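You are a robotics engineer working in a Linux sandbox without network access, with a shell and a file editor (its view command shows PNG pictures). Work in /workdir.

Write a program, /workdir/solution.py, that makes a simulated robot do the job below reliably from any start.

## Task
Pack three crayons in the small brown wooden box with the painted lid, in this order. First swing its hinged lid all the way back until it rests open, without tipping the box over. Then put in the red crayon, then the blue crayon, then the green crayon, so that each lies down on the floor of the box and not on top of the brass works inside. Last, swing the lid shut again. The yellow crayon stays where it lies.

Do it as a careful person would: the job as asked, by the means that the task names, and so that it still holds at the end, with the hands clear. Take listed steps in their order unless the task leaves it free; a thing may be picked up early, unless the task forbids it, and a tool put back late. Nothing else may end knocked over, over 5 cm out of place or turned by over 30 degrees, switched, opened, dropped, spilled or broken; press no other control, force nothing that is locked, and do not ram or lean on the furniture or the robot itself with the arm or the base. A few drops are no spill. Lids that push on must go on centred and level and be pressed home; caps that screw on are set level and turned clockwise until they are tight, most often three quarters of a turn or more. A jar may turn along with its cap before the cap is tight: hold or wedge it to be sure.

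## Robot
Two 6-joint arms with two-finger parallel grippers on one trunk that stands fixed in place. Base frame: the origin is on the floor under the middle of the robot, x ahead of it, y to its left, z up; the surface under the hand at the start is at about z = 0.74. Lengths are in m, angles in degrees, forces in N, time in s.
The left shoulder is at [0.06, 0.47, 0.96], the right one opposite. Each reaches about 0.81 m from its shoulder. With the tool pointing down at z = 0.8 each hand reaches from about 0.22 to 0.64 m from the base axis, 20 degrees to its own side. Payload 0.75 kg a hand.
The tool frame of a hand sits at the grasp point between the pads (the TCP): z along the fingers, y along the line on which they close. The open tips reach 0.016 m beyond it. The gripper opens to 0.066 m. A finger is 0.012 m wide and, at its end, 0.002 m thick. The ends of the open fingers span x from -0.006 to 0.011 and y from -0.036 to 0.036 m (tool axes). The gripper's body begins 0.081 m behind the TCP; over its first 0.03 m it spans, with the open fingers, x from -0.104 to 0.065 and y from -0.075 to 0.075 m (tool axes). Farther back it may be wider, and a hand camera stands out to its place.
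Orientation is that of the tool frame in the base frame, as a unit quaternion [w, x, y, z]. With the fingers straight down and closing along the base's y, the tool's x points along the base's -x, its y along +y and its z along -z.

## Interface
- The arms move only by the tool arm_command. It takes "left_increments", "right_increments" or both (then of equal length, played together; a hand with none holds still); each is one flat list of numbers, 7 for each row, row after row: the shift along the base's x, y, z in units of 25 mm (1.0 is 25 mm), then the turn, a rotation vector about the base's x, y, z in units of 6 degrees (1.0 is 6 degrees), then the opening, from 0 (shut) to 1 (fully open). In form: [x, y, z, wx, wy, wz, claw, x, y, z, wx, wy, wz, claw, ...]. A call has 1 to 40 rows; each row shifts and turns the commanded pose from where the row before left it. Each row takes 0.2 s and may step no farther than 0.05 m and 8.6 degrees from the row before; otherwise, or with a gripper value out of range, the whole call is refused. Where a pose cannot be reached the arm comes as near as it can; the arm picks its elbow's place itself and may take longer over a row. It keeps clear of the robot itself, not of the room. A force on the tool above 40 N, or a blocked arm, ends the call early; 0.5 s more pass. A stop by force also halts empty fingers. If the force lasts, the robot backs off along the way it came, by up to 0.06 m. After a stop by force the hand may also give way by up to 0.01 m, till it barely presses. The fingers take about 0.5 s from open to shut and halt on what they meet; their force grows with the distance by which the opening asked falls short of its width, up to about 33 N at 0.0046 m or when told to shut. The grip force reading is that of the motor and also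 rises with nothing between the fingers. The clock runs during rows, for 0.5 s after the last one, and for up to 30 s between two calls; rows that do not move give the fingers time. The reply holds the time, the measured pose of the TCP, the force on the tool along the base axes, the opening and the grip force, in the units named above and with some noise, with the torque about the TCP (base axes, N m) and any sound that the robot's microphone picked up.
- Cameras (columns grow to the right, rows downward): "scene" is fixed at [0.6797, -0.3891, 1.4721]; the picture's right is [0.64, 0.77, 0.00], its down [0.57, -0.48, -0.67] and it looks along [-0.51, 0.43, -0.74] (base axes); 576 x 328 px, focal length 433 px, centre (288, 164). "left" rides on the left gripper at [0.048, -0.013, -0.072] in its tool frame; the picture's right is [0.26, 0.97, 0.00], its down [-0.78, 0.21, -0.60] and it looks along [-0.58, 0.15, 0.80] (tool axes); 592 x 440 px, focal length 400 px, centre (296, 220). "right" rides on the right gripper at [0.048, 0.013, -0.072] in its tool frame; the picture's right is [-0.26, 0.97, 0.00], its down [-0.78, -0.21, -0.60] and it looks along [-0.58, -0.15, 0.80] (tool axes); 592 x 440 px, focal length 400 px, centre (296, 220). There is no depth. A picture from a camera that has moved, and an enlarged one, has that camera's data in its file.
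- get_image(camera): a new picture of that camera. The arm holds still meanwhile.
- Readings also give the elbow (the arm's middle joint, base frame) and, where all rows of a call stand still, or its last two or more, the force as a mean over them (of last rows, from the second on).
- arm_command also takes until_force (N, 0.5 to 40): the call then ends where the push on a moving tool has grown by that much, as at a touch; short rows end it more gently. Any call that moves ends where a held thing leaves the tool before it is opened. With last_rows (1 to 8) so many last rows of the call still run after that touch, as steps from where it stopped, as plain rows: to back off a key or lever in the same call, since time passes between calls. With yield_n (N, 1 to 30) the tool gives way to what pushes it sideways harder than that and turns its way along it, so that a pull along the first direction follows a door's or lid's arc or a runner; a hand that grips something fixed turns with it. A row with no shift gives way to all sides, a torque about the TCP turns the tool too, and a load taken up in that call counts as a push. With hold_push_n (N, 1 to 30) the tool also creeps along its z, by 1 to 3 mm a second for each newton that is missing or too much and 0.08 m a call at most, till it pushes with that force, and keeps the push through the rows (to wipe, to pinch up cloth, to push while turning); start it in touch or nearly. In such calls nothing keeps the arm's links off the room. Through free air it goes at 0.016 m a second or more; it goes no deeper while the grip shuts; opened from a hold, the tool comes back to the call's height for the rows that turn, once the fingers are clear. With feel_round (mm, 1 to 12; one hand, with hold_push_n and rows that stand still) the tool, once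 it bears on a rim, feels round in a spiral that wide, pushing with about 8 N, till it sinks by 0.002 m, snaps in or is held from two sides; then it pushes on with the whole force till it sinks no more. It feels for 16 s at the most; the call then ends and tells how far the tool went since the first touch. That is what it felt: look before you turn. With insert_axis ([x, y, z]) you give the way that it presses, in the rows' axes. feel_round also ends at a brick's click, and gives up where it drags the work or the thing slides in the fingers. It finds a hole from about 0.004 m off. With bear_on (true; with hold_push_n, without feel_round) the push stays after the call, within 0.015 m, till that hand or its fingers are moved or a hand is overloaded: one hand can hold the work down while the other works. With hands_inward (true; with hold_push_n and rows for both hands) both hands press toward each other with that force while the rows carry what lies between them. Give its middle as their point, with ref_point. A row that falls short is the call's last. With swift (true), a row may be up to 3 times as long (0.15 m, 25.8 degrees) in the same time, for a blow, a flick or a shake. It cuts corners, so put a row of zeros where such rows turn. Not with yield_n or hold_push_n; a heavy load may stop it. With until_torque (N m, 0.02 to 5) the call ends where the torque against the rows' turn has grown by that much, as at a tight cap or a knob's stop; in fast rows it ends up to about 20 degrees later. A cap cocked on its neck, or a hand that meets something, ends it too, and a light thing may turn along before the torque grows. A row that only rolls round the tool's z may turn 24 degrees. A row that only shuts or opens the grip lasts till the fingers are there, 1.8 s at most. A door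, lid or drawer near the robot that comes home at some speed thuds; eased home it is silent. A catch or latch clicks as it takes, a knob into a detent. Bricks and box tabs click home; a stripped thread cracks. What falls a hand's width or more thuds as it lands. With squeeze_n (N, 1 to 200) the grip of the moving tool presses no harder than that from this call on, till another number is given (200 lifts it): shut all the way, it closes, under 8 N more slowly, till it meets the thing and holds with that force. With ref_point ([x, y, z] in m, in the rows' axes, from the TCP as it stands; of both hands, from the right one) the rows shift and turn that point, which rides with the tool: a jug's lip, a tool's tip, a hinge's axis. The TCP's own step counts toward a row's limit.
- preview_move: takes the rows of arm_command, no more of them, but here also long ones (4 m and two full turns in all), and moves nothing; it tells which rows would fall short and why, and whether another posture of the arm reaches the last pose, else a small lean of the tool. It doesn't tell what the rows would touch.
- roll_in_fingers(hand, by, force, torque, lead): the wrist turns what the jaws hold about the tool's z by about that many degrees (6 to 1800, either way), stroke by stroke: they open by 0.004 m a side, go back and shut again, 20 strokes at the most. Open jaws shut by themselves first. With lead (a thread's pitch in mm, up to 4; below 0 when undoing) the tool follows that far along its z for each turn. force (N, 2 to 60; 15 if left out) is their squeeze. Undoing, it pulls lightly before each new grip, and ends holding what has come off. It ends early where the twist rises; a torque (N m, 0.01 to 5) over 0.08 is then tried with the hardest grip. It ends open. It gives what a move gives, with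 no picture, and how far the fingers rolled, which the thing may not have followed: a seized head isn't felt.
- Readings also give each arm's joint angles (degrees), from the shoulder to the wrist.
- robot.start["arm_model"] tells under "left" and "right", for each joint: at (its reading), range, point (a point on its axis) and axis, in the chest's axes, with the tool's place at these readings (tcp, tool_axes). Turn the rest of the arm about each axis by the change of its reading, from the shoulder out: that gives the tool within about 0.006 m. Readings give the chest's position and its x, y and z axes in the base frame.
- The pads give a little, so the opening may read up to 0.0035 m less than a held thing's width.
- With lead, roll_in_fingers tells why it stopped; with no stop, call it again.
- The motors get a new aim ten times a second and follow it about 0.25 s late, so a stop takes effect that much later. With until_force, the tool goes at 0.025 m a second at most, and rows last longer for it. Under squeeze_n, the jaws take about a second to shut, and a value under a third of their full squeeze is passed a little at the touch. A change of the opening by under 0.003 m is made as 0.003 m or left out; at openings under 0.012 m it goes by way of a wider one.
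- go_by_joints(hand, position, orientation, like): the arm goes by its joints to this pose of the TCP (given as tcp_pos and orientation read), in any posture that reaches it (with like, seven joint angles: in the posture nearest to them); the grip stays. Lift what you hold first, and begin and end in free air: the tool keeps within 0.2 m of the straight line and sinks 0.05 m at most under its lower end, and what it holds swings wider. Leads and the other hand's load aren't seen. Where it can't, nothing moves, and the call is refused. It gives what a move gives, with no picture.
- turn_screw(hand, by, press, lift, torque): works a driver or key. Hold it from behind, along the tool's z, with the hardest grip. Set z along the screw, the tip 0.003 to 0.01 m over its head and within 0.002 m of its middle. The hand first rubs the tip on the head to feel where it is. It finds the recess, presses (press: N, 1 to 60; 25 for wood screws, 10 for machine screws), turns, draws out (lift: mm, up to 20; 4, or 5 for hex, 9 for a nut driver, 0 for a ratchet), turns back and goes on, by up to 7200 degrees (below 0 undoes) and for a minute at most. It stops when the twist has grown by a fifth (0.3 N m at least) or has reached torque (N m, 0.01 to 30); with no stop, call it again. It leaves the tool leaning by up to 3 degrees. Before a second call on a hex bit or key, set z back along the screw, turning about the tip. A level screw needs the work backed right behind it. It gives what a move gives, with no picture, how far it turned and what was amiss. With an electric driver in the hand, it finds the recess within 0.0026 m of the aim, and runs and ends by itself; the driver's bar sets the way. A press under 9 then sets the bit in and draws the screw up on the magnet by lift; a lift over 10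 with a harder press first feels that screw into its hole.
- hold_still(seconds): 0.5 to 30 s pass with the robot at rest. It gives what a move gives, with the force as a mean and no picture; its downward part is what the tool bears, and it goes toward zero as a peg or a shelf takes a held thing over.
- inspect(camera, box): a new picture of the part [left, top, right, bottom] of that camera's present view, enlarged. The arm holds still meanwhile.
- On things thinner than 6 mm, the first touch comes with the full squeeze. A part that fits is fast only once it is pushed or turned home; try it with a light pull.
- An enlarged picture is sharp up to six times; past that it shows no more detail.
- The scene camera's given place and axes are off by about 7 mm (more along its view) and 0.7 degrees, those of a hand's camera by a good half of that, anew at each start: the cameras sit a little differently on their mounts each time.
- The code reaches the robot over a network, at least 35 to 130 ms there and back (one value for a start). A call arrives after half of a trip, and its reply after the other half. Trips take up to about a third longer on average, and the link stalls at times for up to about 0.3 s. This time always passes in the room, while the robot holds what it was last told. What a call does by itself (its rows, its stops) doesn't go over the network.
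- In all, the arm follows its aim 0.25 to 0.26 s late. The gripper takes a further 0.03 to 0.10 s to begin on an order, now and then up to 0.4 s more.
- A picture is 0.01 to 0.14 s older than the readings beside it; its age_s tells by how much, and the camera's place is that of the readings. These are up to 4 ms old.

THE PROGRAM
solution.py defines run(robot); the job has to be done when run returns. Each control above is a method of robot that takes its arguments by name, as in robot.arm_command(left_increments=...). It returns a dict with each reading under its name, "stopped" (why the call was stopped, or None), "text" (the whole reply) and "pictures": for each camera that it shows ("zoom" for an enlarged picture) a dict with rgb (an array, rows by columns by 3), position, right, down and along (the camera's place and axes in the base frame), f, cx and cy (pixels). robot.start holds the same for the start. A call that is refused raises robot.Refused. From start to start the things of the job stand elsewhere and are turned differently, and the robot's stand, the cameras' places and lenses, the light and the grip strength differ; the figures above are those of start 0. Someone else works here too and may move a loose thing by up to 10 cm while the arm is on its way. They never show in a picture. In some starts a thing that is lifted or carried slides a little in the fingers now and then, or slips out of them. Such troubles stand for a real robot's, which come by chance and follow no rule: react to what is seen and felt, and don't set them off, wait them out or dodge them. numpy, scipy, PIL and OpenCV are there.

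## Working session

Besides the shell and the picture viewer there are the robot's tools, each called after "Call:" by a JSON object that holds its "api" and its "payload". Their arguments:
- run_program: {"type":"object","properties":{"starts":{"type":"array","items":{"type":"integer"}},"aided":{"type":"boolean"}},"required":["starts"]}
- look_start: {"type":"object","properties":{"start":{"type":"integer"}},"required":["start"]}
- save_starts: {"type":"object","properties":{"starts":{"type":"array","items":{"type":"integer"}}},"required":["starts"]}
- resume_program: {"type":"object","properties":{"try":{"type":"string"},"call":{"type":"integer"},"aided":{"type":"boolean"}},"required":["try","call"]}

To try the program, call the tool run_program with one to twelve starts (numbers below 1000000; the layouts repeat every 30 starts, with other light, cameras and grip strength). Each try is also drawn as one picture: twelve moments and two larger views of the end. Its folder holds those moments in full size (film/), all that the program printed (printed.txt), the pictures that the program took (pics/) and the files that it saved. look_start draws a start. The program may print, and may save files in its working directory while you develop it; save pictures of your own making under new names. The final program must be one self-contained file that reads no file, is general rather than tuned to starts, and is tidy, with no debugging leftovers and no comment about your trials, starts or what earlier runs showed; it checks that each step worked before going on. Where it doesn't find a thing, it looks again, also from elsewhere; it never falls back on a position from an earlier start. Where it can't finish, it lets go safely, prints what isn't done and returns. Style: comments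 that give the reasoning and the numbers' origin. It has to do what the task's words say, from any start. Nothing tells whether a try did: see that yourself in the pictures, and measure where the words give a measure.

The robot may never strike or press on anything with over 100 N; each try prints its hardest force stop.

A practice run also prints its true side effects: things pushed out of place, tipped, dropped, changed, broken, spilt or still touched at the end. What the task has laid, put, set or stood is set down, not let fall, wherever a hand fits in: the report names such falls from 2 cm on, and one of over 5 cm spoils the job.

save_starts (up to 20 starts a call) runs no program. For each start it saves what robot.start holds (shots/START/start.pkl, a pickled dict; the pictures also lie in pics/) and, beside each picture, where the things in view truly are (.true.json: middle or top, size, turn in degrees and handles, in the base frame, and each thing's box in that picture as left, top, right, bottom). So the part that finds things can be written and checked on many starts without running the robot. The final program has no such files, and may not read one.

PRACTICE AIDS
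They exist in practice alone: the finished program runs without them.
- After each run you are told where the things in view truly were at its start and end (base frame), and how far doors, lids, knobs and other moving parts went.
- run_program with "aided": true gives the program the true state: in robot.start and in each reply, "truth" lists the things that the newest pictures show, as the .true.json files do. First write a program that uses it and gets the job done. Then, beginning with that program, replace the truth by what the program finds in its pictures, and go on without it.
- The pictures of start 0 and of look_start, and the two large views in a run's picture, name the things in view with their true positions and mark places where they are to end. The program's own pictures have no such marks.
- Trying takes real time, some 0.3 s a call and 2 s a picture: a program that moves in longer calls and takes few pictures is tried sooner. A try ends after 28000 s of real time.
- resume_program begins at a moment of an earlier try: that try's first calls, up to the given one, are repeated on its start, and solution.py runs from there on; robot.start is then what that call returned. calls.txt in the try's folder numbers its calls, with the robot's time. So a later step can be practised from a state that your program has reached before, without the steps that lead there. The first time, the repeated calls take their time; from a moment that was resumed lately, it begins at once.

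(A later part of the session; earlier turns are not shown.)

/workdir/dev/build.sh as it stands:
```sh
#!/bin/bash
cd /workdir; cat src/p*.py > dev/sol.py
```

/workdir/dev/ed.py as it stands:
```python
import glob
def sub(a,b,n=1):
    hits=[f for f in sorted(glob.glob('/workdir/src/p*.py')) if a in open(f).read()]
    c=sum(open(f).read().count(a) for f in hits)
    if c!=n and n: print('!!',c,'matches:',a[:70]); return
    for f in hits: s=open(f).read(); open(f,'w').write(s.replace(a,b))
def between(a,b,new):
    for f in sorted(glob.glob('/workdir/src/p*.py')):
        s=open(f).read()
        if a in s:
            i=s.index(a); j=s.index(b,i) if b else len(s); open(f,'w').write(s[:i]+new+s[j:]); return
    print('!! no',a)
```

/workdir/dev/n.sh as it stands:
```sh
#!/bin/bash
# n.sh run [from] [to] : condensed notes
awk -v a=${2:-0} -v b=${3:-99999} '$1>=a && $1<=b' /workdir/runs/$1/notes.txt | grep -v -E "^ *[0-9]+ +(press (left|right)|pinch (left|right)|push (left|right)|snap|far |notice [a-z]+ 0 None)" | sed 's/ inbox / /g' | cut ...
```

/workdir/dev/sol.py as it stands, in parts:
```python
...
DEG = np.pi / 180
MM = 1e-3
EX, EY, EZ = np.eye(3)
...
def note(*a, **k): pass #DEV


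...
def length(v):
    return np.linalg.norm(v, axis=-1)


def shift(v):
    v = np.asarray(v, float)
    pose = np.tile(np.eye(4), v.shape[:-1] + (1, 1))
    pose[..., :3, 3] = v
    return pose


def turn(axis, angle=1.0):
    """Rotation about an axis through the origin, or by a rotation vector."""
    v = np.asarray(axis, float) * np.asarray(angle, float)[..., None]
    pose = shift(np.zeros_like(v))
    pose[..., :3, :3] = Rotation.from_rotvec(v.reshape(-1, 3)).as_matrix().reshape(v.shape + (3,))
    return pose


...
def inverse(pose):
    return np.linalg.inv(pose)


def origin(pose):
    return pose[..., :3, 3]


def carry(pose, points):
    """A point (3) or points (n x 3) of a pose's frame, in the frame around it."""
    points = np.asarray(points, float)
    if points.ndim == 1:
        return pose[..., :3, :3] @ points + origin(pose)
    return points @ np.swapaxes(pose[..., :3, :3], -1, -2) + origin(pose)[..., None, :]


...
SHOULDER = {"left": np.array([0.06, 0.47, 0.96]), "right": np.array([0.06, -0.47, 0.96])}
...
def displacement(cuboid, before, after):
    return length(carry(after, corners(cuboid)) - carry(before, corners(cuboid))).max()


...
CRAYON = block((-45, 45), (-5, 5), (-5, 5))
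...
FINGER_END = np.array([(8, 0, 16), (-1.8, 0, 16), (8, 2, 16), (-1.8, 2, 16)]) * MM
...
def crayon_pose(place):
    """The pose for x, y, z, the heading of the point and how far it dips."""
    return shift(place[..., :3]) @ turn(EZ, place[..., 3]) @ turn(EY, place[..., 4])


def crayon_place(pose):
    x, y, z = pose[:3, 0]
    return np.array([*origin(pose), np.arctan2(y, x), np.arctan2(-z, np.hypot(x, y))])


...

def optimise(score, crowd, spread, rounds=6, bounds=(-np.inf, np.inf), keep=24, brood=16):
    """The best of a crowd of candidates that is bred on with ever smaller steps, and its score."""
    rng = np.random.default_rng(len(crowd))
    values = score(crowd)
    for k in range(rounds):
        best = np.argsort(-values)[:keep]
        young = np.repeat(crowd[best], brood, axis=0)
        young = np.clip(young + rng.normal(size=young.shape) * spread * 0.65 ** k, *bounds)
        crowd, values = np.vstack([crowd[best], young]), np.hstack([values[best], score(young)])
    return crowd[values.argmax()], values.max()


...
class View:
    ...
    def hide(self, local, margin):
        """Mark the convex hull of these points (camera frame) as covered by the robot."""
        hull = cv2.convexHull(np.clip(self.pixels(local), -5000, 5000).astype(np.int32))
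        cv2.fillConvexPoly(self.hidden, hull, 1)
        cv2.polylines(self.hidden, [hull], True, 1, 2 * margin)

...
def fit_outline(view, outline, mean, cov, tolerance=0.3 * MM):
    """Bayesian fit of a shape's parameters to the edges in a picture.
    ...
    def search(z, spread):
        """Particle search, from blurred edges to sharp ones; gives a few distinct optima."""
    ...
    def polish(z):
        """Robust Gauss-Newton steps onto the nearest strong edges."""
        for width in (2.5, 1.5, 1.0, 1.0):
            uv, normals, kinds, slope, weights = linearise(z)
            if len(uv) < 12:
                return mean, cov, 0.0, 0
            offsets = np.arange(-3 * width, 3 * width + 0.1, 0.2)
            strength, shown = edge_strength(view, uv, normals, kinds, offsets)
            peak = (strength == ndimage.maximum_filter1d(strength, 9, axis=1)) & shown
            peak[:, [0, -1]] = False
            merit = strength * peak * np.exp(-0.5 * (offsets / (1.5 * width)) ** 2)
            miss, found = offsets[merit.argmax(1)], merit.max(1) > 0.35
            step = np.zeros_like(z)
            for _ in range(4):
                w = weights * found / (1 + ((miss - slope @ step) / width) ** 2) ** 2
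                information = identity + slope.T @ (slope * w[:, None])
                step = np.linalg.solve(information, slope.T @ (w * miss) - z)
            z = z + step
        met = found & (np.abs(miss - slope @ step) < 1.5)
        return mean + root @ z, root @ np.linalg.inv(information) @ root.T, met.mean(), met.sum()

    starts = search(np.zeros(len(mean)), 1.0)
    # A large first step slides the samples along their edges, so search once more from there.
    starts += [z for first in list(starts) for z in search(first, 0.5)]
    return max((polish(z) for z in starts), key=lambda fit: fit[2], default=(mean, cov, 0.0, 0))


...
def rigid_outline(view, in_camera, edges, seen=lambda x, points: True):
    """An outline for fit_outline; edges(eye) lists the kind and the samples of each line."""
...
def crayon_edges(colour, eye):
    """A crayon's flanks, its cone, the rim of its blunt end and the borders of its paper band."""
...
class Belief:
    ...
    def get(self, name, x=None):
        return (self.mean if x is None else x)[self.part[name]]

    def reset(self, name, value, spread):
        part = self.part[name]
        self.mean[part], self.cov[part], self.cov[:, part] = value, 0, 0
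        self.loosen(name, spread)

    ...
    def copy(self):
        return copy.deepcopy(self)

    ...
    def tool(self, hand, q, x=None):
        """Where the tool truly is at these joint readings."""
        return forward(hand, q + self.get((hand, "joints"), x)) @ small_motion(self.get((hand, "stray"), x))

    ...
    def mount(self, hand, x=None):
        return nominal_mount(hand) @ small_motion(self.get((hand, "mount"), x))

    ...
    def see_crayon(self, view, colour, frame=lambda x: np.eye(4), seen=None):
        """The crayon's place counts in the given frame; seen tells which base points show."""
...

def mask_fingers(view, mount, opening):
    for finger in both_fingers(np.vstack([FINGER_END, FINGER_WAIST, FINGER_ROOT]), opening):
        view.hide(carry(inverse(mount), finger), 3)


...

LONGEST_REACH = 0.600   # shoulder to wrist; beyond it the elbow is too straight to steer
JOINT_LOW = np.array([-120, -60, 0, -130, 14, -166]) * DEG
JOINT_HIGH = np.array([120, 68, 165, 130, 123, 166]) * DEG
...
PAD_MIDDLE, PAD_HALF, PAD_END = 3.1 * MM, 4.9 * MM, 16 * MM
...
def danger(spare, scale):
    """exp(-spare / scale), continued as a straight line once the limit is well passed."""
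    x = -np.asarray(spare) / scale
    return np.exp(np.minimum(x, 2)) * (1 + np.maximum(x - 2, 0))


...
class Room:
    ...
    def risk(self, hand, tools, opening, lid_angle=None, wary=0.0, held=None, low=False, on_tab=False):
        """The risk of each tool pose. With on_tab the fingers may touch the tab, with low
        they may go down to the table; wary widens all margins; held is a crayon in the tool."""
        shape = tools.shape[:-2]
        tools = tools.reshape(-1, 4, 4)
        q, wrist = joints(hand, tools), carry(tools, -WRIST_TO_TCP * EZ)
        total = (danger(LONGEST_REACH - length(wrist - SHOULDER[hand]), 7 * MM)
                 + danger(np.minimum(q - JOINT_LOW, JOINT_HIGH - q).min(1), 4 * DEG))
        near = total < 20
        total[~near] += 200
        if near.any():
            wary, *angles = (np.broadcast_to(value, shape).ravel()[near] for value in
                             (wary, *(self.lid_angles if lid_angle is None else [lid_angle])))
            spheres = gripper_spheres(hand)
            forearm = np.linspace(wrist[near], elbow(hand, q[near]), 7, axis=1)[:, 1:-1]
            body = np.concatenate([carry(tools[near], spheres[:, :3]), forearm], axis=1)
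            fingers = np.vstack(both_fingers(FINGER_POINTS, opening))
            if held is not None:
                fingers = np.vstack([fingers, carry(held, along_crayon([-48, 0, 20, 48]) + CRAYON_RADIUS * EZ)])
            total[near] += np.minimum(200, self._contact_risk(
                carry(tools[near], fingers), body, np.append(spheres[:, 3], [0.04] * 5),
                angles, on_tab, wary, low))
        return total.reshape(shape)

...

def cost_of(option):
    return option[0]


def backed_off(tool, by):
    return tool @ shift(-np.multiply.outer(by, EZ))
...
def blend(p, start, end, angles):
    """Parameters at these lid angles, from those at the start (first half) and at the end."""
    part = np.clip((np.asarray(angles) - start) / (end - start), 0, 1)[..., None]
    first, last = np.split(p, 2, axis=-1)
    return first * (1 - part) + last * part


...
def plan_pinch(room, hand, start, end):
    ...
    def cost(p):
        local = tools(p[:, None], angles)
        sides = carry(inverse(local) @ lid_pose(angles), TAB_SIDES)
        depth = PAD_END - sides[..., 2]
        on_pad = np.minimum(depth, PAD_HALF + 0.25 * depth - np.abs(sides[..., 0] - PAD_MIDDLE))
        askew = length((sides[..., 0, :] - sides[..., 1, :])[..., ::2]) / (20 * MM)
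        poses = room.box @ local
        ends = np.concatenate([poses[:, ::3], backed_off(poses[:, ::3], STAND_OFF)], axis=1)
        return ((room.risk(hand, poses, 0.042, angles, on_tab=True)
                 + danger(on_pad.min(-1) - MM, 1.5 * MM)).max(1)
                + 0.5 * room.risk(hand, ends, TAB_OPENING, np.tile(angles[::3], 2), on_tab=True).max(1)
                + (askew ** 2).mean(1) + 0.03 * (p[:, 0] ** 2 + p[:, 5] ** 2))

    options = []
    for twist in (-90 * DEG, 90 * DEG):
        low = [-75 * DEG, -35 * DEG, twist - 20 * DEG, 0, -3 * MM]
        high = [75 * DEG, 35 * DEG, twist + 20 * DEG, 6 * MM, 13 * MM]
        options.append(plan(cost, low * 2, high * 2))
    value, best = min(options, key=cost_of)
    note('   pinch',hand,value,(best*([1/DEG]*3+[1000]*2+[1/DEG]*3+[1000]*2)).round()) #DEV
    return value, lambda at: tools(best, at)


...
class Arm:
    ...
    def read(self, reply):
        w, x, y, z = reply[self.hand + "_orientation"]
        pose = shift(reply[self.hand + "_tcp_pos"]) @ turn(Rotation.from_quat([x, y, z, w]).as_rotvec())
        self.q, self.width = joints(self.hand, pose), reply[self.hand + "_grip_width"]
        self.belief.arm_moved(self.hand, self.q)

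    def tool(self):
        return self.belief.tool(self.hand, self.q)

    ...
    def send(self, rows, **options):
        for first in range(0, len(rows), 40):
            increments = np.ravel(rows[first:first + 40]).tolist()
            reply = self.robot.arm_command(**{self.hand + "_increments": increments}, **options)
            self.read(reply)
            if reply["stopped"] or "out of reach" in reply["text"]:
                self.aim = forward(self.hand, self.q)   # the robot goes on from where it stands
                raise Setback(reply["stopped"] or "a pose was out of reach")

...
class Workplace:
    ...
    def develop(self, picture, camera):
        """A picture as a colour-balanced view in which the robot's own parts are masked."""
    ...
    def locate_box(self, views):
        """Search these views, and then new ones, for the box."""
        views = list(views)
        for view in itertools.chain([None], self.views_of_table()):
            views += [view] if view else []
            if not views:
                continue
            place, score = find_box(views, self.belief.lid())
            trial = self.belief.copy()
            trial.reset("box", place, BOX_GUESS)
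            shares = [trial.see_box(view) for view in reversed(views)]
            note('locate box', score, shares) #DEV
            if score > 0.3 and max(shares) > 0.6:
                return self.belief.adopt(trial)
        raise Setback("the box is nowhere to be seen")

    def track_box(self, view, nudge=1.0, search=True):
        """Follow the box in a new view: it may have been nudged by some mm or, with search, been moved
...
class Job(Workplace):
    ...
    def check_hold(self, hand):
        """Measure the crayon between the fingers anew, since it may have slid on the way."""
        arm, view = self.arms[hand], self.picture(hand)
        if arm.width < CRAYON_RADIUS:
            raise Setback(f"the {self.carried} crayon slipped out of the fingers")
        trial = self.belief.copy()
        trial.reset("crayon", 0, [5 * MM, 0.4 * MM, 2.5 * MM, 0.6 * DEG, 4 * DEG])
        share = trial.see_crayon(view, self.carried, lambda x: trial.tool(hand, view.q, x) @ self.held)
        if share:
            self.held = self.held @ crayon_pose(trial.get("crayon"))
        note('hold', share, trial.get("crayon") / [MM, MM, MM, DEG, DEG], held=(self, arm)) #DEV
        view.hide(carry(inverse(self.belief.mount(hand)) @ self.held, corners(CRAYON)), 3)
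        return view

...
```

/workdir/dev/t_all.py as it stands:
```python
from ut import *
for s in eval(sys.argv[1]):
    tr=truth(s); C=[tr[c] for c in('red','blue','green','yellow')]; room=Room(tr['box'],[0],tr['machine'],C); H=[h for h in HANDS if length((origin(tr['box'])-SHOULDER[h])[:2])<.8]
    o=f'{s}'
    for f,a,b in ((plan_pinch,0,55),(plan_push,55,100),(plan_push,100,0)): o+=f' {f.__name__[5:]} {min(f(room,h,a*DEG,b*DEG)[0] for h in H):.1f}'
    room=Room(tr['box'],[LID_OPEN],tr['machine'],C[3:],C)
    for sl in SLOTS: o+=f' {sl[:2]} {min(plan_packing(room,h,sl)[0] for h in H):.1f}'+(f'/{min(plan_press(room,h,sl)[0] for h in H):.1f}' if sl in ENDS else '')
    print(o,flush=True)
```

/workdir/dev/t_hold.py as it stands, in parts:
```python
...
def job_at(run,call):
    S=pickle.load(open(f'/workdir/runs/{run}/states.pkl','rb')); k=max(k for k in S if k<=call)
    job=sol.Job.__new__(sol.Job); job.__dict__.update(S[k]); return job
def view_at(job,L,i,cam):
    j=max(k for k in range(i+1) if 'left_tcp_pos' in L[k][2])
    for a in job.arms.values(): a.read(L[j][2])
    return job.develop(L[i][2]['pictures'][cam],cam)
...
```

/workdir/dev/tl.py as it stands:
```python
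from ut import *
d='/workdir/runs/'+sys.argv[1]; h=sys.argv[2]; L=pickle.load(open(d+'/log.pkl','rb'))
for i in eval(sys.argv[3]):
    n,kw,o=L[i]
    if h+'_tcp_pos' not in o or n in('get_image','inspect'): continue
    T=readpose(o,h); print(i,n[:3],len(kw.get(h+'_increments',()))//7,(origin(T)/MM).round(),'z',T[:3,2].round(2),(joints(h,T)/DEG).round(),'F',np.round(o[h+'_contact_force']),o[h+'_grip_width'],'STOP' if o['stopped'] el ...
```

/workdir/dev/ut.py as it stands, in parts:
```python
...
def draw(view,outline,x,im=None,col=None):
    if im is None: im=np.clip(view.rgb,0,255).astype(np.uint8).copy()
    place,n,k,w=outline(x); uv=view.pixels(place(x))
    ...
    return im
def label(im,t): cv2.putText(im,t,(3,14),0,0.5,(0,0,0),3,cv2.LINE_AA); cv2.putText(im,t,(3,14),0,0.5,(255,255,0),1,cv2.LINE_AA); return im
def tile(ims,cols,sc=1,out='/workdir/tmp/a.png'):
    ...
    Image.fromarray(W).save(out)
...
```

```bash
cd /workdir/dev; cat >> ../src/p3_find.py <<'E'


def find_crayon_in_hand(view, mount, colour, held):
    """The pose (tool frame) of a crayon that was held like this and may since have slid or
    swivelled between the pads; None if it is not to be made out."""
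    pivot = shift(carry(inverse(held), FINGER_END.mean(0)) * EX)
    spread = np.diag(np.square([5 * MM, 0.4 * MM, 2 * MM, 0.6 * DEG, 7 * DEG]))

    def pose(x):
        return held @ pivot @ crayon_pose(x * [0, 0, 1, 1, 1]) @ inverse(pivot) @ shift(x[:3] * [1, 1, 0])

    outline = rigid_outline(view, lambda x: inverse(mount) @ pose(x), lambda eye: crayon_edges(colour, eye))
    best, found = 0.45, None
    for slide, swivel in itertools.product((0, 10, -10, 20, -20), (0, 10, -10, 20, -20, 35, -35)):
        x, _, share, count = fit_outline(view, outline, np.array([slide * MM, 0, 0, 0, swivel * DEG]), spread, 0.2 * MM)
        if share > best and count >= 15:
            best, found = share, pose(x)
        if best > 0.85:
            break
    return found
E
./build.sh; cat > t_hold2.py <<'E'
from t_hold import *
import glob,re
rng=np.random.default_rng(0)
for d in sorted(glob.glob('/workdir/runs/02[47]_*')):
    run=d.split('/')[-1]; L=pickle.load(open(d+'/log.pkl','rb')); S=pickle.load(open(d+'/states.pkl','rb')); o=''
    for k,s in S.items():
        if s.get('held') is None: continue
        hand,=s['out']; i=next((i for i in range(k,len(L)) if L[i][0]=='get_image' and L[i][1]['camera']==hand),None)
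        if i is None: continue
        job=job_at(run,k); view=view_at(job,L,i,hand); mount=job.belief.mount(hand)
        C=[t for t in L[i][2]['truth'] if t['name']=='wax crayon']; tool=job.arms[hand].tool()
        t=min(C,key=lambda t:length(t['centre']-origin(tool))); h=t['foot_top_z'][1]-t['foot_top_z'][0]
        t0=time.time(); H=find_crayon_in_hand(view,mount,job.carried,job.held); dt=time.time()-t0
        if H is None: o+=f' | {i} NONE'; continue
        dip=crayon_place(tool@H)[4]; tdip=np.arcsin(h/np.hypot(.09,.0112))-np.arctan(.0112/.09)
        bad=0
        for _ in range(3):
            g=carry(inverse(H),[PAD_MIDDLE,0,.013]); P=H@shift(g)@turn(EY,rng.uniform(-25,25)*DEG)@shift(-g)@shift([rng.uniform(-.015,.015),0,rng.uniform(-.002,.002)])
            H2=find_crayon_in_hand(view,mount,job.carried,P); bad=max(bad,99 if H2 is None else displacement(CRAYON,H,H2)/MM)
        o+=f' | {i} {(dip-tdip)/DEG:.0f} mv {displacement(CRAYON,H,job.held)/MM:.0f} p {bad:.0f} {dt:.1f}s'
    print(run,o,flush=True)
E
OMP_NUM_THREADS=1 python t_hold2.py
```

```text
024_start3  | 99 1 mv 7 p 3 0.0s | 129 -3 mv 2 p 5 0.6s | 186 6 mv 11 p 12 0.6s
024_start4  | 64 -3 mv 2 p 7 0.0s | 98 -1 mv 2 p 2 0.0s | 132 -0 mv 2 p 2 0.6s
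024_start6  | 58 -4 mv 26 p 3 0.1s | 91 -2 mv 3 p 1 0.2s | 143 -1 mv 1 p 4 0.6s
024_start7  | 113 -2 mv 2 p 3 0.0s | 141 -3 mv 9 p 2 0.5s | 170 -1 mv 3 p 4 0.6s
024_start8  | 62 -4 mv 3 p 3 0.1s | 91 -1 mv 3 p 3 0.6s | 123 3 mv 4 p 2 0.6s
024_start9  | 63 -1 mv 0 p 3 0.0s | 111 -4 mv 6 p 3 0.1s | 147 1 mv 3 p 2 0.6s
027_start10  | 61 -1 mv 3 p 4 0.0s | 109 -1 mv 4 p 3 0.6s | 160 -6 mv 9 p 2 0.1s
027_start12  | 94 2 mv 2 p 1 0.0s | 121 -1 mv 1 p 2 0.0s | 151 1 mv 4 p 5 0.6s
027_start14  | 63 -2 mv 1 p 5 0.0s | 114 0 mv 1 p 7 0.6s | 160 -4 mv 6 p 1 0.0s
027_start17  | 61 -1 mv 2 p 6 0.0s | 114 -0 mv 1 p 1 0.6s | 119 -5 mv 5 p 3 0.0s | 147 -1 mv 1 p 11 0.0s | 198 -6 mv 8 p 3 0.7s | 203 -3 mv 3 p 3 0.0s | 233 -9 mv 13 p 1 0.7s | 240 -2 mv 3 p 3 0.0s | 240 -2 mv 3 p 5 0.0s | 269 -7 mv 9 p 1 0.7s | 273 -3 mv 3 p 4 0.0s | 355 -6 mv 7 p 4 0.0s | 365 -4 mv 2 p 5 0.0s | 365 -4 mv 2 p 4 0.0s | 365 -4 mv 2 p 3 0.0s
027_start23  | 67 -6 mv 0 p 1 0.6s | 122 4 mv 6 p 5 0.6s | 154 1 mv 17 p 1 0.7s
027_start3  | 83 1 mv 1 p 3 0.0s | 115 -6 mv 5 p 2 0.7s | 155 4 mv 2 p 7 0.7s
```

```bash
cd /workdir/dev; cat > t_hold3.py <<'E'
from t_hold import *
ims=[]
for run,i in (('027_start17',233),('024_start3',186),('024_start6',58),('027_start17',147),('027_start3',115),('027_start23',67),('024_start7',141),('027_start10',160)):
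    L=pickle.load(open(f'/workdir/runs/{run}/log.pkl','rb')); hand=L[i][1]['camera']
    job=job_at(run,i); view=view_at(job,L,i,hand); mount=job.belief.mount(hand)
    H=find_crayon_in_hand(view,mount,job.carried,job.held); im=None
    for P,col in ((job.held,(255,255,0)),(H,(255,0,255))):
        im=draw(view,rigid_outline(view,lambda x: inverse(mount)@P,lambda eye: crayon_edges(job.carried,eye)),None,im,col)
    ims.append(label(im[:320,170:420].copy(),f'{run} {i}'))
tile(ims,4,1.4)
E
python t_hold3.py
```

```text
(no output)
```

View /workdir/tmp/a.png

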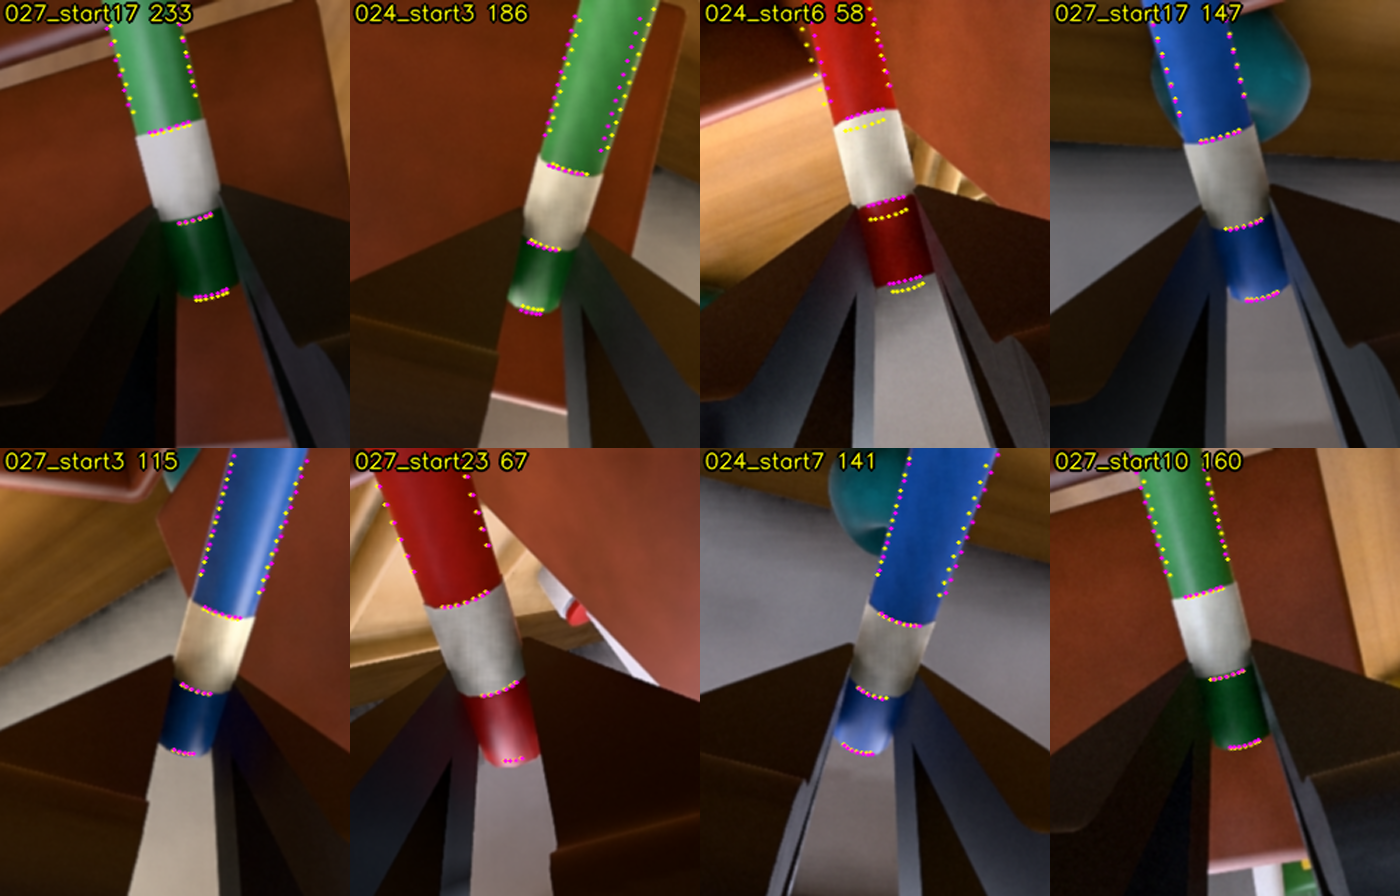

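```bash
cd /workdir/dev; cat > e1.py <<'E'
from ed import *
between('\n\ndef find_crayon_in_hand',None,'')
sub('''

def mask_fingers(''','''
    def see_held_crayon(self, view, overview, colour, held):
        """The pose (tool frame) of a crayon that was held like this and may since have slid or swivelled
        between the pads, or None. The hand's camera sees a swivel only faintly; the overview helps."""
        pivot = shift(carry(inverse(held), FINGER_END.mean(0)) * EX)
        best, found = 0.0, None
        for slide, swivel in sorted(itertools.product((0, -12, 12), range(-32, 33, 8)), key=length):
            guess = held @ pivot @ turn(EY, swivel * DEG) @ inverse(pivot) @ shift(slide * MM * EX)
            trial = self.copy()
            trial.reset("crayon", 0, [5 * MM, 0.4 * MM, 3 * MM, 0.6 * DEG, 4 * DEG])
            shares = [trial.see_crayon(each, colour, lambda x: self.tool(view.camera, view.q, x) @ guess)
                      for each in (view, overview) if each]
            if shares[0] and sum(shares) > best + 0.1:
                best, found = sum(shares), guess @ crayon_pose(trial.get("crayon"))
                self.dbg = slide, swivel, np.round(shares, 2) #DEV
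                if shares[0] > 0.7:
                    break
        return found


def mask_fingers(''')
E
python e1.py; ./build.sh; cat > t_hold2.py <<'E'
from t_hold import *
import glob,re
rng=np.random.default_rng(0)
for d in sorted(glob.glob('/workdir/runs/02[47]_*')):
    run=d.split('/')[-1]; L=pickle.load(open(d+'/log.pkl','rb')); S=pickle.load(open(d+'/states.pkl','rb')); o=''; n=0
    for k,s in S.items():
        if s.get('held') is None: continue
        hand,=s['out']; i=next((i for i in range(k,len(L)) if L[i][0]=='get_image' and L[i][1]['camera']==hand),None)
        if i is None or L[i-1][0]!='inspect' or n>2: continue
        n+=1
        job=job_at(run,k); view=view_at(job,L,i,hand); ov=job.develop(L[i-1][2]['pictures']['zoom'],'scene'); job.track_box(ov,.3,False)
        C=[t for t in L[i][2]['truth'] if t['name']=='wax crayon']; tool=job.arms[hand].tool()
        t=min(C,key=lambda t:length(t['centre']-origin(tool))); h=t['foot_top_z'][1]-t['foot_top_z'][0]
        tdip=np.arcsin(h/np.hypot(.09,.0112))-np.arctan(.0112/.09)
        def e(H): return 'NO' if H is None else f'{(crayon_place(tool@H)[4]-tdip)/DEG:.0f}'
        H1=job.belief.see_held_crayon(view,None,job.carried,job.held)
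        H=job.belief.see_held_crayon(view,ov,job.carried,job.held); dbg=job.belief.dbg
        o+=f' | {i} {e(job.held)} {e(H1)} {e(H)} {dbg[2]} p'
        for _ in range(2):
            g=carry(inverse(H),[PAD_MIDDLE,0,.013]); P=H@shift(g)@turn(EY,rng.uniform(-25,25)*DEG)@shift(-g)@shift([rng.uniform(-.012,.012),0,rng.uniform(-.002,.002)])
            o+=' '+e(job.belief.see_held_crayon(view,ov,job.carried,P))
    print(run[4:],o,flush=True)
E
time OMP_NUM_THREADS=1 python t_hold2.py
```

```text
Traceback (most recent call last):
  File "/workdir/dev/t_hold2.py", line 11, in <module>
    job=job_at(run,k); view=view_at(job,L,i,hand); ov=job.develop(L[i-1][2]['pictures']['zoom'],'scene'); job.track_box(ov,.3,False)
                                                                                                          ~~~~~~~~~~~~~^^^^^^^^^^^^^
  File "/workdir/dev/sol.py", line 1616, in track_box
    angles = self.lid_range or [self.belief.lid()]
             ^^^^^^^^^^^^^^
AttributeError: 'Job' object has no attribute 'lid_range'

real	0m0.465s
user	0m0.369s
sys	0m0.095s
```

```bash
cd /workdir/dev; sed -i 's/job=sol.Job.__new__(sol.Job); job.__dict__/job=sol.Job.__new__(sol.Job); job.lid_range=[]; job.__dict__/' t_hold.py; time OMP_NUM_THREADS=1 python t_hold2.py
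```

```text
start3  | 99 -4 3 3 [0.85 0.  ] p 3 4 | 129 -2 3 3 [0.69 0.  ] p 4 -3 | 186 -1 6 6 [0.72 0.  ] p 6 7
start4  | 64 -3 -3 -3 [0.91 0.  ] p -2 -1 | 98 -0 0 0 [0.79 0.61] p -1 0 | 132 0 1 1 [0.71 0.75] p -1 -2
start6  | 58 -18 -12 -6 [0.76 0.75] p -5 -4 | 91 -1 -1 0 [0.84 0.62] p -2 0 | 143 -1 0 0 [0.71 0.  ] p 4 -3
start7  | 113 -3 -3 -3 [1. 0.] p 3 -3 | 141 0 1 1 [0.72 0.  ] p 3 -0 | 170 -1 0 0 [0.67 0.  ] p 1 -1
start8  | 62 -3 -2 -2 [0.8 0.9] p -1 -1 | 91 0 7 7 [0.7  0.86] p 3 7 | 123 -0 1 -0 [0.75 0.57] p 0 0
start9  | 63 -1 -1 -1 [0.92 0.86] p 1 -1 | 111 -2 -2 -2 [0.71 0.9 ] p -1 -2 | 147 0 1 -0 [0.64 0.97] p -0 -0
start10  | 61 -3 -2 -2 [0.87 0.  ] p -2 -2 | 109 0 6 2 [0.74 0.97] p 1 2 | 160 -1 -1 -1 [0.76 0.  ] p -6 -3
start12  | 94 -0 1 1 [0.97 0.83] p 4 8 | 121 -3 -2 -2 [1. 0.] p -1 1 | 151 -2 -1 -4 [0.79 0.87] p -4 -4
start14  | 63 -3 -2 -1 [0.89 0.92] p 0 -0 | 114 0 1 1 [0.83 0.  ] p 0 -4 | 160 -0 -0 -0 [0.71 0.92] p -1 1
start17  | 61 -2 -1 -1 [0.97 0.  ] p -1 5 | 114 -0 0 0 [0.82 0.  ] p -2 -0 | 147 -1 -1 -1 [0.82 0.  ] p -9 -6
start23  | 67 -6 0 0 [0.77 0.  ] p -2 -0 | 122 0 1 1 [0.57 0.  ] p -1 -2 | 154 -9 -2 -3 [0.81 0.58] p -4 -6
start3  | 83 0 1 1 [1. 0.] p 1 0 | 115 -5 -4 -4 [0.69 0.  ] p -5 5 | 155 3 4 1 [0.72 1.  ] p 2 1
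real	4m56.973s
user	4m56.259s
sys	0m0.596s
```

```bash
cd /workdir/dev; cat > e1.py <<'E'
from ed import *
between('\n    def see_held_crayon','\n\ndef mask_fingers','')
open('/workdir/src/p3_find.py','a').write('''

def find_crayon_in_hand(view, mount, colour, held):
    """The pose (tool frame) of a crayon that was held like this and may since have slid or swivelled
    between the pads. The camera sees a swivel only faintly, so a large one must fit clearly better."""
    pivot = shift(carry(inverse(held), FINGER_END.mean(0)) * EX)
    spread = np.diag(np.square([5 * MM, 0.4 * MM, 1.5 * MM, 0.6 * DEG, 3 * DEG]))

    def pose(x):
        return held @ pivot @ crayon_pose(x * [0, 0, 1, 1, 1]) @ inverse(pivot) @ shift(x[:3] * [1, 1, 0])

    def fit(slide, swivel):
        x, _, share, _ = fit_outline(view, outline, np.array([slide * MM, 0, 0, 0, swivel * DEG]), spread, 0.2 * MM)
        return share - (0.1 + 0.002 * abs(swivel) if slide or swivel else 0), pose(x)

    outline = rigid_outline(view, lambda x: inverse(mount) @ pose(x), lambda eye: crayon_edges(colour, eye))
    fits = [fit(slide, swivel) for slide in (-15, 0, 15) for swivel in range(-40, 41, 8)]
    return max([(0.4, held), *fits], key=lambda found: found[0])[1]
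''')
E
python e1.py; ./build.sh; python - <<'E'
s=open('t_hold2.py').read()
s=s.replace("ov=job.develop(L[i-1][2]['pictures']['zoom'],'scene'); job.track_box(ov,.3,False)","mount=job.belief.mount(hand)")
s=s.replace("        H1=job.belief.see_held_crayon(view,None,job.carried,job.held)\n","").replace("job.belief.see_held_crayon(view,ov,","find_crayon_in_hand(view,mount,").replace("; dbg=job.belief.dbg","").replace("{e(H1)} ","").replace("{dbg[2]} ","").replace("range(2)","range(4)")
open('t_hold2.py','w').write(s)
E
time OMP_NUM_THREADS=1 python t_hold2.py
```

```text
start3  | 99 -4 -1 p -1 -7 -10 -0 | 129 -2 -3 p -1 -1 -0 -2 | 186 -1 6 p 2 6 4 4
start4  | 64 -3 -3 p -2 -3 -5 -5 | 98 -0 1 p 6 -2 -3 0 | 132 0 -0 p 1 -2 -0 2
start6  | 58 -18 -4 p -1 -6 -8 -3 | 91 -1 -2 p -3 -2 -2 -2 | 143 -1 1 p 16 -5 -12 1
start7  | 113 -3 -3 p -2 -3 -3 -4 | 141 0 1 p 5 -3 -3 2 | 170 -1 0 p -2 1 -5 -2
start8  | 62 -3 -3 p -2 -7 -2 -6 | 91 0 1 p 2 0 1 8 | 123 -0 1 p -5 -4 4 3
start9  | 63 -1 -1 p -2 -2 -2 -2 | 111 -2 -4 p -4 -4 -5 -4 | 147 0 2 p 2 3 1 1
start10  | 61 -3 -2 p -2 -4 -2 -5 | 109 0 -3 p -1 -0 -1 -1 | 160 -1 -7 p 7 -5 -6 -6
start12  | 94 -0 1 p 1 2 1 1 | 121 -3 -1 p -2 -2 -2 -1 | 151 -2 -1 p -7 0 -3 -1
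start14  | 63 -3 -2 p -3 -3 -2 -3 | 114 0 0 p -2 0 1 -3 | 160 -0 -0 p -10 -4 13 -0
start17  | 61 -2 -1 p -5 -4 -3 -6 | 114 -0 1 p -7 1 -1 5 | 147 -1 -1 p 4 -3 -3 -8
start23  | 67 -6 -5 p -5 -5 -7 -7 | 122 0 -6 p -8 -8 -4 -7 | 154 -9 -1 p -16 -13 -15 -11
start3  | 83 0 1 p -1 0 -1 1 | 115 -5 -4 p -3 -4 -4 -5 | 155 3 4 p 8 5 -3 5
real	2m5.272s
user	2m3.621s
sys	0m0.814s
```

```bash
cd /workdir/dev; cat > e1.py <<'E'
from ed import *
between('''    def fit(slide, swivel):''',None,'''    def fit(slide, swivel):
        x, _, share, _ = fit_outline(view, outline, np.array([slide * MM, 0, 0, 0, swivel * DEG]), spread, 0.2 * MM)
        return share - 0.002 * abs(swivel), x

    outline = rigid_outline(view, lambda x: inverse(mount) @ pose(x), lambda eye: crayon_edges(colour, eye))
    share, x = fit(0, 0)
    if share < 0.55 or abs(x[0]) > 1.3 * MM:
        share, x = max((fit(slide, swivel) for slide in (-15, 0, 15) for swivel in range(-40, 41, 8)), key=first)
    return pose(x) if share > 0.4 else held
''')
sub("so a large one must fit clearly better.","so one is searched for only\n    if the paper band has shifted.")
sub('''def cost_of(option):
    return option[0]


''','')
sub('key=cost_of','key=first',0)
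sub('''def optimise(score''','''def first(option):
    return option[0]


def optimise(score''')
sub('''    starts += [z for first in list(starts) for z in search(first, 0.5)]''','''    starts += [z for start in list(starts) for z in search(start, 0.5)]''')
sub('''    first, last = np.split(p, 2, axis=-1)
    return first * (1 - part) + last * part''','''    at_start, at_end = np.split(p, 2, axis=-1)
    return at_start * (1 - part) + at_end * part''')
sub('''        for first in range(0, len(rows), 40):
            increments = np.ravel(rows[first:first + 40]).tolist()''','''        for start in range(0, len(rows), 40):
            increments = np.ravel(rows[start:start + 40]).tolist()''')
between('''        trial = self.belief.copy()
        trial.reset("crayon", 0, [5 * MM''','''        view.hide(carry(inverse(self.belief.mount(hand)) @ self.held''','''        before = self.held #DEV
        self.held = find_crayon_in_hand(view, self.belief.mount(hand), self.carried, self.held)
        note('hold', (crayon_place(inverse(before) @ self.held) / [MM, MM, MM, DEG, DEG]).round(1), held=(self, arm)) #DEV
''')
E
python e1.py; ./build.sh; sed -i 's/range(4)/range(0)/' t_hold2.py; time OMP_NUM_THREADS=1 python t_hold2.py; grep -n "first" sol.py | grep -v "key=first\|nearer_first\|first_views" | cut -c1-120
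```

```text
start3  | 99 -4 -1 p | 129 -2 -3 p | 186 -1 1 p
start4  | 64 -3 -3 p | 98 -0 1 p | 132 0 -0 p
start6  | 58 -18 -4 p | 91 -1 -0 p | 143 -1 1 p
start7  | 113 -3 -3 p | 141 0 1 p | 170 -1 0 p
start8  | 62 -3 -3 p | 91 0 1 p | 123 -0 1 p
start9  | 63 -1 -1 p | 111 -2 -2 p | 147 0 2 p
start10  | 61 -3 -2 p | 109 0 2 p | 160 -1 -0 p
start12  | 94 -0 1 p | 121 -3 -1 p | 151 -2 -1 p
start14  | 63 -3 -2 p | 114 0 0 p | 160 -0 -0 p
start17  | 61 -2 -1 p | 114 -0 1 p | 147 -1 -1 p
start23  | 67 -6 -5 p | 122 0 1 p | 154 -9 -1 p
start3  | 83 0 1 p | 115 -5 -4 p | 155 3 4 p
229:def first(option):
399:    # A large first step slides the samples along their edges, so search once more from there.
1074:    """Parameters at these lid angles, from those at the start (first half) and at the end."""
1290:    Gives the cost, the first hand's hold and roll, and the crayon's new pose."""
1552:        """Calibrate on the first pictures, find machine and box, and park both hands."""
1853:        """Bring the crayon just measured into the easiest free slot, or first to a handier place."""
real	0m3.396s
user	0m2.724s
sys	0m0.592s
```

```bash
cd /workdir; W=170 dev/n.sh 027_start3 | grep -E "track|push|pinch|inserted|tab|Setback|press [0-9]" | awk '{k=$6" "$7" "$8} $2!="track"||k!=p{print} {p=k}' | cut -c1-120 | head -50
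```

```text
 11 track left 0.799 0.103 box [643 162 -5] lid 0.0 /[-0] err [-0.5 -6.5] -0.1
 13 plan_pinch left 1.36 0.0137 55
 16 track scene 0.978 0.123 box [643 163 -5] lid 0.2 /[-0] err [-0.7 -5.5] 0.0
 19 track left 0.516 0.0925 box [642 164 -5] lid 0.2 /[-0] err [-1.3 -4.2] -0.0
 22 tab width 0.0374 miss [-0.2 0 0.4] 0.4 F [15.3 -9.4 0.2]
 28 track left 0.788 0 box [643 190 -20] lid 56.8 /[55.8] err [-2.2 -4.1] 0.3
 30 track left 0.704 0.0646 box [643 191 -20] lid 56.6 /[55.8] err [-2.2 -3.2] -0.1
 30 plan_push left 0.0963 56.6 100
 33 track scene 0.878 -0.3 box [643 191 -20] lid 56.7 /[55.8] err [-2 -2.9] 0.3
 38 pushed miss [1.1 -3 1.3] 0.6 F [-13.4 4.3 0.4]
 42 track left 0.752 0.0253 box [644 190 -20] lid 99.0 /[100] err [-0.4 -3.2] 0.5
 44 track left 0.758 -0.0902 box [643 190 -19] lid 99.5 /[100] err [-1.5 -3.6] 0.5
 48 on table red 0.963 [20.2 -417 5 -36.9 -0] err [1.2 -1.1 0] yaw -1 dip -0/0
 70 on table red 1 [-178 -245 5 37.5 0] err [-3.5 -0.2 0] yaw 1 dip 0/0
 80 track scene 0.789 -0.00517 box [644 190 -19] lid 100.0 /[100] err [-1.3 -3.3] 0.7
 82 track scene 0.763 -0.00833 box [643 190 -19] lid 100.2 /[100] err [-1.4 -3.5] 0.7
 83 track left 0.87 0 box [643 191 -19] lid 100.2 /[100] err [-1.7 -3.3] 0.6
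 89 inserted box [643 191 -19] lid 100.1 /[100] err [-1.6 -3] 0.7 [-14.3 -40.6 59.5 -180 46.3] err [-2.5 -0.9 3.5] yaw 1
 96 track left 0.927 0 box [643 191 -20] lid 100.2 /[100] err [-2.4 -3.2] 0.3
100 on table blue 0.913 [-256 -188 5 142 0] err [-4.4 -1 0] yaw 0 dip 0/0
112 track scene 0.797 -0.00573 box [643 191 -20] lid 100.1 /[100] err [-1.7 -2.9] 0.4
121 inserted box [643 191 -20] lid 100.2 /[100] err [-2.1 -3.1] 0.5 [-11.8 36.8 58.3 176 41.9] err [-4.9 -1.6 2.3] yaw -
128 track left 0.938 0.116 box [643 191 -20] lid 100.3 /[100] err [-2.4 -3.3] 0.3
135 on table green 1 [-91.8 -310 5 35.3 -0] err [-3.5 -3.9 0] yaw -1 dip -0/0
139 on table green 0.988 [-93.3 -306 5 37.6 0] err [-3.5 0.7 0] yaw 1 dip 0/0
152 track scene 0.789 -0.00455 box [643 191 -20] lid 100.3 /[100] err [-2.1 -3] 0.3
161 inserted box [643 191 -20] lid 100.2 /[100] err [-0.8 -2.2] 0.3 [-67.3 -4.9 53.7 -89.6 39.2] err [-1.6 0.3 -2.3] yaw
168 track left 0.989 0.117 box [643 193 -19] lid 100.4 /[100] err [-1.9 -1.2] 0.7
174 track scene 0.802 -0.000627 box [643 191 -20] lid 100.3 /[100] err [-1.3 -2.6] 0.3
183 press 20 [-67.1 6.64 47.6]
184 press 20 [-66.8 7.06 45.7]
185 press 20 [-67.3 7.35 43.5]
186 press 20 [-67.2 7.63 41.5]
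187 press 20 [-67.1 7.87 39.6]
188 press 20 [-67.1 7.97 37.5]
189 press 20 [-67.2 8.12 35.2]
190 press 20 [-67.3 7.88 30.8]
191 press 20 [-66.8 7.79 30.6]
195 track left 0.96 -0.0463 box [643 190 -20] lid 100.3 /[100] err [-1.7 -2.3] 0.4
197 plan_push left 0.753 100 0
200 track scene 0.799 -0.0132 box [643 190 -19] lid 100.3 /[100] err [-1.4 -2.4] 0.5
206 pushed miss [-1.5 -4.7 3.8] 1.1 F [-12.6 6.8 5.7]
210 track left 0.921 0.114 box [643 190 -19] lid 0.2 /[-0] err [-1.6 -3] 0.6
212 track left 0.808 0.282 box [643 191 -20] lid 0.9 /[-0] err [-2.3 -2.3] 0.4
```

```bash
cd /workdir; grep -E "pinch" runs/027_start3/notes.txt; cd dev; python tl.py 027_start3 left 'range(19,28)'; for r in ../runs/02[347]_*; do echo "$(basename $r) $(grep -E ' pinch (left|right)' $r/notes.txt | tail -1 | cut -c14-) | $(grep -B1 -A1 'tab width' $r/notes.txt | grep -o 'box \[[^]]*\]' | tr '\n' ' ') $(grep -A8 'tab width' $r/notes.txt | grep -m1 -o 'box \[[^]]*\] lid [0-9.]*')"; done
```

```text
  9    pinch left 1.28 [-18 -29 -82 6 2 -61 -8 -88 5 6]
  9    pinch right 392 [68 -13 -88 0 12 75 -33 -98 6 5]
 13    pinch left 1.36 [-19 -29 -82 6 2 -41 -13 -89 5 7]
 13 plan_pinch left 1.36 0.0137 55
20 arm 5 [630.  98. 837.] z [ 0.47 -0.32 -0.82] [-33.  55.  52.  -1.  39.  50.] F [-24.  16.   2.] 0.0601  
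21 arm 9 [636.  94. 822.] z [ 0.47 -0.32 -0.82] [-33.  58.  48.  -1.  40.  50.] F [-25.  16.   3.] 0.0601  
22 arm 4 [636.  94. 822.] z [ 0.47 -0.32 -0.82] [-33.  58.  48.  -1.  40.  50.] F [15. -9.  0.] 0.0374  
23 arm 34 [641. 154. 918.] z [ 0.18 -0.65 -0.74] [-19.  54.  41. -38.  64.  81.] F [ 6. -4.  4.] 0.0361  
24 arm 4 [639. 155. 913.] z [ 0.17 -0.65 -0.74] [-19.  54.  42. -38.  64.  81.] F [24. -7.  1.] 0.0603  
25 arm 7 [631. 178. 936.] z [ 0.17 -0.65 -0.75] [-17.  48.  48. -39.  65.  83.] F [ 30. -10.  -1.] 0.0603  
26 arm 24 [ 634.  183. 1009.] z [ 0.7   0.08 -0.71] [-35.  38.  55.  34.  56. 133.] F [ 24. -17.   3.] 0.0603  
27 arm 4 [ 633.  183. 1009.] z [ 0.7   0.08 -0.71] [-35.  38.  55.  34.  57. 133.] F [ 5. -3.  0.] 0.066  
023_start1 left 0.356 [46 -0 90 2 11 57 1 90 5 11] | box [526 -13 -189] box [528 -18 -188]  box [528 -18 -188] lid 55.1
023_start2 right 0.177 [5 -0 -90 4 11 23 -0 -90 4 11] | box [432 -7 -77] box [434 -5 -77]  box [434 -5 -77] lid 55.8
023_start4 left 0.205 [-16 -0 -90 6 6 -24 -0 -90 6 5] | box [451 85 2] box [449 86 3]  box [449 86 3] lid 54.9
023_start5 left 0.186 [11 0 -90 5 11 21 0 -90 4 11] | box [488 74 -157] box [488 73 -157]  box [488 73 -157] lid 53.4
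024_start3 left 1.28 [-16 -29 -82 6 2 -57 -8 -88 6 8] | box [642 164 -5]  box [642 164 -5] lid 0.1
024_start4 left 0.205 [-17 -0 -90 6 6 -26 1 -90 6 5] | box [450 85 2] box [448 86 3]  box [448 86 3] lid 54.2
024_start6 right 0.254 [22 -0 90 1 11 39 -1 91 3 12] | box [512 -5 5] box [514 -1 4]  box [514 -1 4] lid 54.3
024_start7 left 0.221 [32 0 -90 5 12 41 0 -91 3 11] | box [526 21 176] box [527 18 177]  box [527 18 177] lid 53.3
024_start8 left 0.253 [-3 -8 -88 5 9 -26 0 -90 5 9] | box [455 59 -30] box [456 59 -31]  box [456 59 -31] lid 52.1
024_start9 left 0.224 [35 -0 90 2 12 49 -0 89 4 12] | box [594 -19 -122]  box [597 -21 -122] lid 51.7
027_start10 right 0.662 [-9 -9 92 0 9 22 2 90 1 10] | box [534 -74 -6]  box [535 -75 -6] lid 53.3
027_start12 right 6.64 [-51 -7 -90 6 13 -40 1 -91 6 8] | box [539 32 115]  box [536 28 113] lid 51.5
027_start14 right 1.1 [-4 -19 -85 6 5 -11 -27 -79 6 2] | box [571 -65 27]  box [570 -60 25] lid 45.8
027_start17 right 2.65 [-25 -25 -84 6 4 -27 -26 -84 5 3] | box [581 -50 38]  box [577 -45 34] lid 49.5
027_start23 left 2.3 [-48 -0 -90 6 11 -33 -1 -90 5 9] | box [555 9 38]  box [550 13 38] lid 49.0
027_start3 left 1.36 [-19 -29 -82 6 2 -41 -13 -89 5 7] | box [642 164 -5]  box [643 190 -20] lid 56.8
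```

```bash
cd /workdir/dev; cat > e1.py <<'E'
from ed import *
sub('''LONGEST_REACH = 0.600   # shoulder to wrist; beyond it the elbow is too straight to steer
''','''# From shoulder to wrist, with the elbow bent by 24 degrees. In a straighter arm
# the joints' friction alone reads as the 40 N at which the robot stops.
LONGEST_REACH = 0.5925
''')
sub("danger(LONGEST_REACH - length(wrist - SHOULDER[hand]), 7 * MM)","danger(LONGEST_REACH - length(wrist - SHOULDER[hand]), 4 * MM)")
sub('''                + (askew ** 2).mean(1) + 0.03''','''                + (askew ** 2 + 20 * local[..., 1, 1] ** 2).mean(1)   # a skew grip would turn the box
                + 0.03''')
E
python e1.py; ./build.sh; export OMP_NUM_THREADS=1; (python t_all.py 'range(0,30,2)' > ../tmp/a0.txt &  python t_all.py 'range(1,30,2)' > ../tmp/a1.txt; wait); sort -n ../tmp/a0.txt ../tmp/a1.txt
```

```text
0 pinch 0.2 push 0.1 push 0.0 fr 0.4 re 0.3 cr 0.4/0.5 fa 0.4/0.3
1 pinch 0.3 push 0.1 push 0.1 fr 0.4 re 0.4 cr 0.4/0.5 fa 3.3/5.3
2 pinch 0.2 push 0.1 push 0.1 fr 0.3 re 0.3 cr 0.4/0.4 fa 0.3/0.3
3 pinch 2.2 push 0.1 push 0.1 fr 0.4 re 0.5 cr 29.1/222.5 fa 1.6/0.4
4 pinch 0.2 push 0.1 push 0.0 fr 0.4 re 0.3 cr 1.4/0.7 fa 0.4/0.3
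5 pinch 0.2 push 0.1 push 0.1 fr 0.3 re 0.3 cr 0.4/0.4 fa 0.4/0.3
6 pinch 0.2 push 0.1 push 0.1 fr 0.4 re 0.3 cr 1.6/1.3 fa 0.4/0.3
7 pinch 0.2 push 0.1 push 0.1 fr 0.4 re 0.3 cr 0.4/0.4 fa 1.7/1.3
8 pinch 0.2 push 0.1 push 0.0 fr 0.4 re 0.3 cr 0.5/0.7 fa 0.4/0.3
9 pinch 0.2 push 0.1 push 0.5 fr 0.4 re 0.5 cr 0.8/0.5 fa 0.7/1.3
10 pinch 0.7 push 0.2 push 0.1 fr 0.4 re 0.4 cr 4.4/4.4 fa 0.4/0.4
11 pinch 0.2 push 0.1 push 0.0 fr 0.4 re 0.3 cr 1.0/0.7 fa 0.4/0.3
12 pinch 2.3 push 0.1 push 0.1 fr 0.4 re 0.5 cr 1.6/0.5 fa 16.7/5.8
13 pinch 0.4 push 0.1 push 0.1 fr 0.4 re 0.3 cr 2.9/1.3 fa 0.4/0.3
14 pinch 1.7 push 0.2 push 0.1 fr 0.4 re 0.4 cr 8.2/63.5 fa 0.6/0.5
15 pinch 0.3 push 0.2 push 0.4 fr 0.6 re 0.6 cr 0.4/0.5 fa 4.5/10.0
16 pinch 1.6 push 0.2 push 0.1 fr 0.5 re 0.5 cr 8.7/30.7 fa 0.7/0.4
17 pinch 4.0 push 0.6 push 0.1 fr 1.1 re 1.3 cr 27.6/39.5 fa 2.0/1.0
18 pinch 0.2 push 0.1 push 0.1 fr 0.4 re 0.3 cr 0.3/0.4 fa 0.4/0.3
19 pinch 0.2 push 0.1 push 0.1 fr 0.4 re 0.4 cr 0.4/0.4 fa 0.4/0.5
20 pinch 0.4 push 0.1 push 0.1 fr 0.4 re 0.3 cr 4.2/0.8 fa 0.4/0.3
21 pinch 1.4 push 0.1 push 0.1 fr 0.4 re 0.4 cr 0.7/0.4 fa 10.3/28.7
22 pinch 0.2 push 0.1 push 0.2 fr 0.3 re 0.3 cr 0.4/0.5 fa 0.4/0.3
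23 pinch 2.2 push 0.2 push 0.1 fr 0.4 re 0.4 cr 42.9/21.7 fa 1.6/0.5
24 pinch 0.2 push 0.1 push 0.4 fr 0.4 re 0.3 cr 0.4/0.5 fa 0.4/0.4
25 pinch 1.6 push 0.1 push 0.1 fr 0.4 re 0.3 cr 0.7/0.4 fa 9.5/48.3
26 pinch 0.2 push 0.3 push 0.0 fr 0.5 re 0.6 cr 1.1/0.7 fa 0.7/0.4
27 pinch 0.2 push 0.1 push 0.1 fr 0.4 re 0.3 cr 1.2/0.6 fa 0.3/0.3
28 pinch 0.3 push 0.1 push 0.0 fr 0.4 re 0.3 cr 0.4/0.4 fa 2.3/0.6
29 pinch 0.2 push 0.1 push 0.1 fr 0.3 re 0.3 cr 0.4/0.4 fa 0.3/0.3
```

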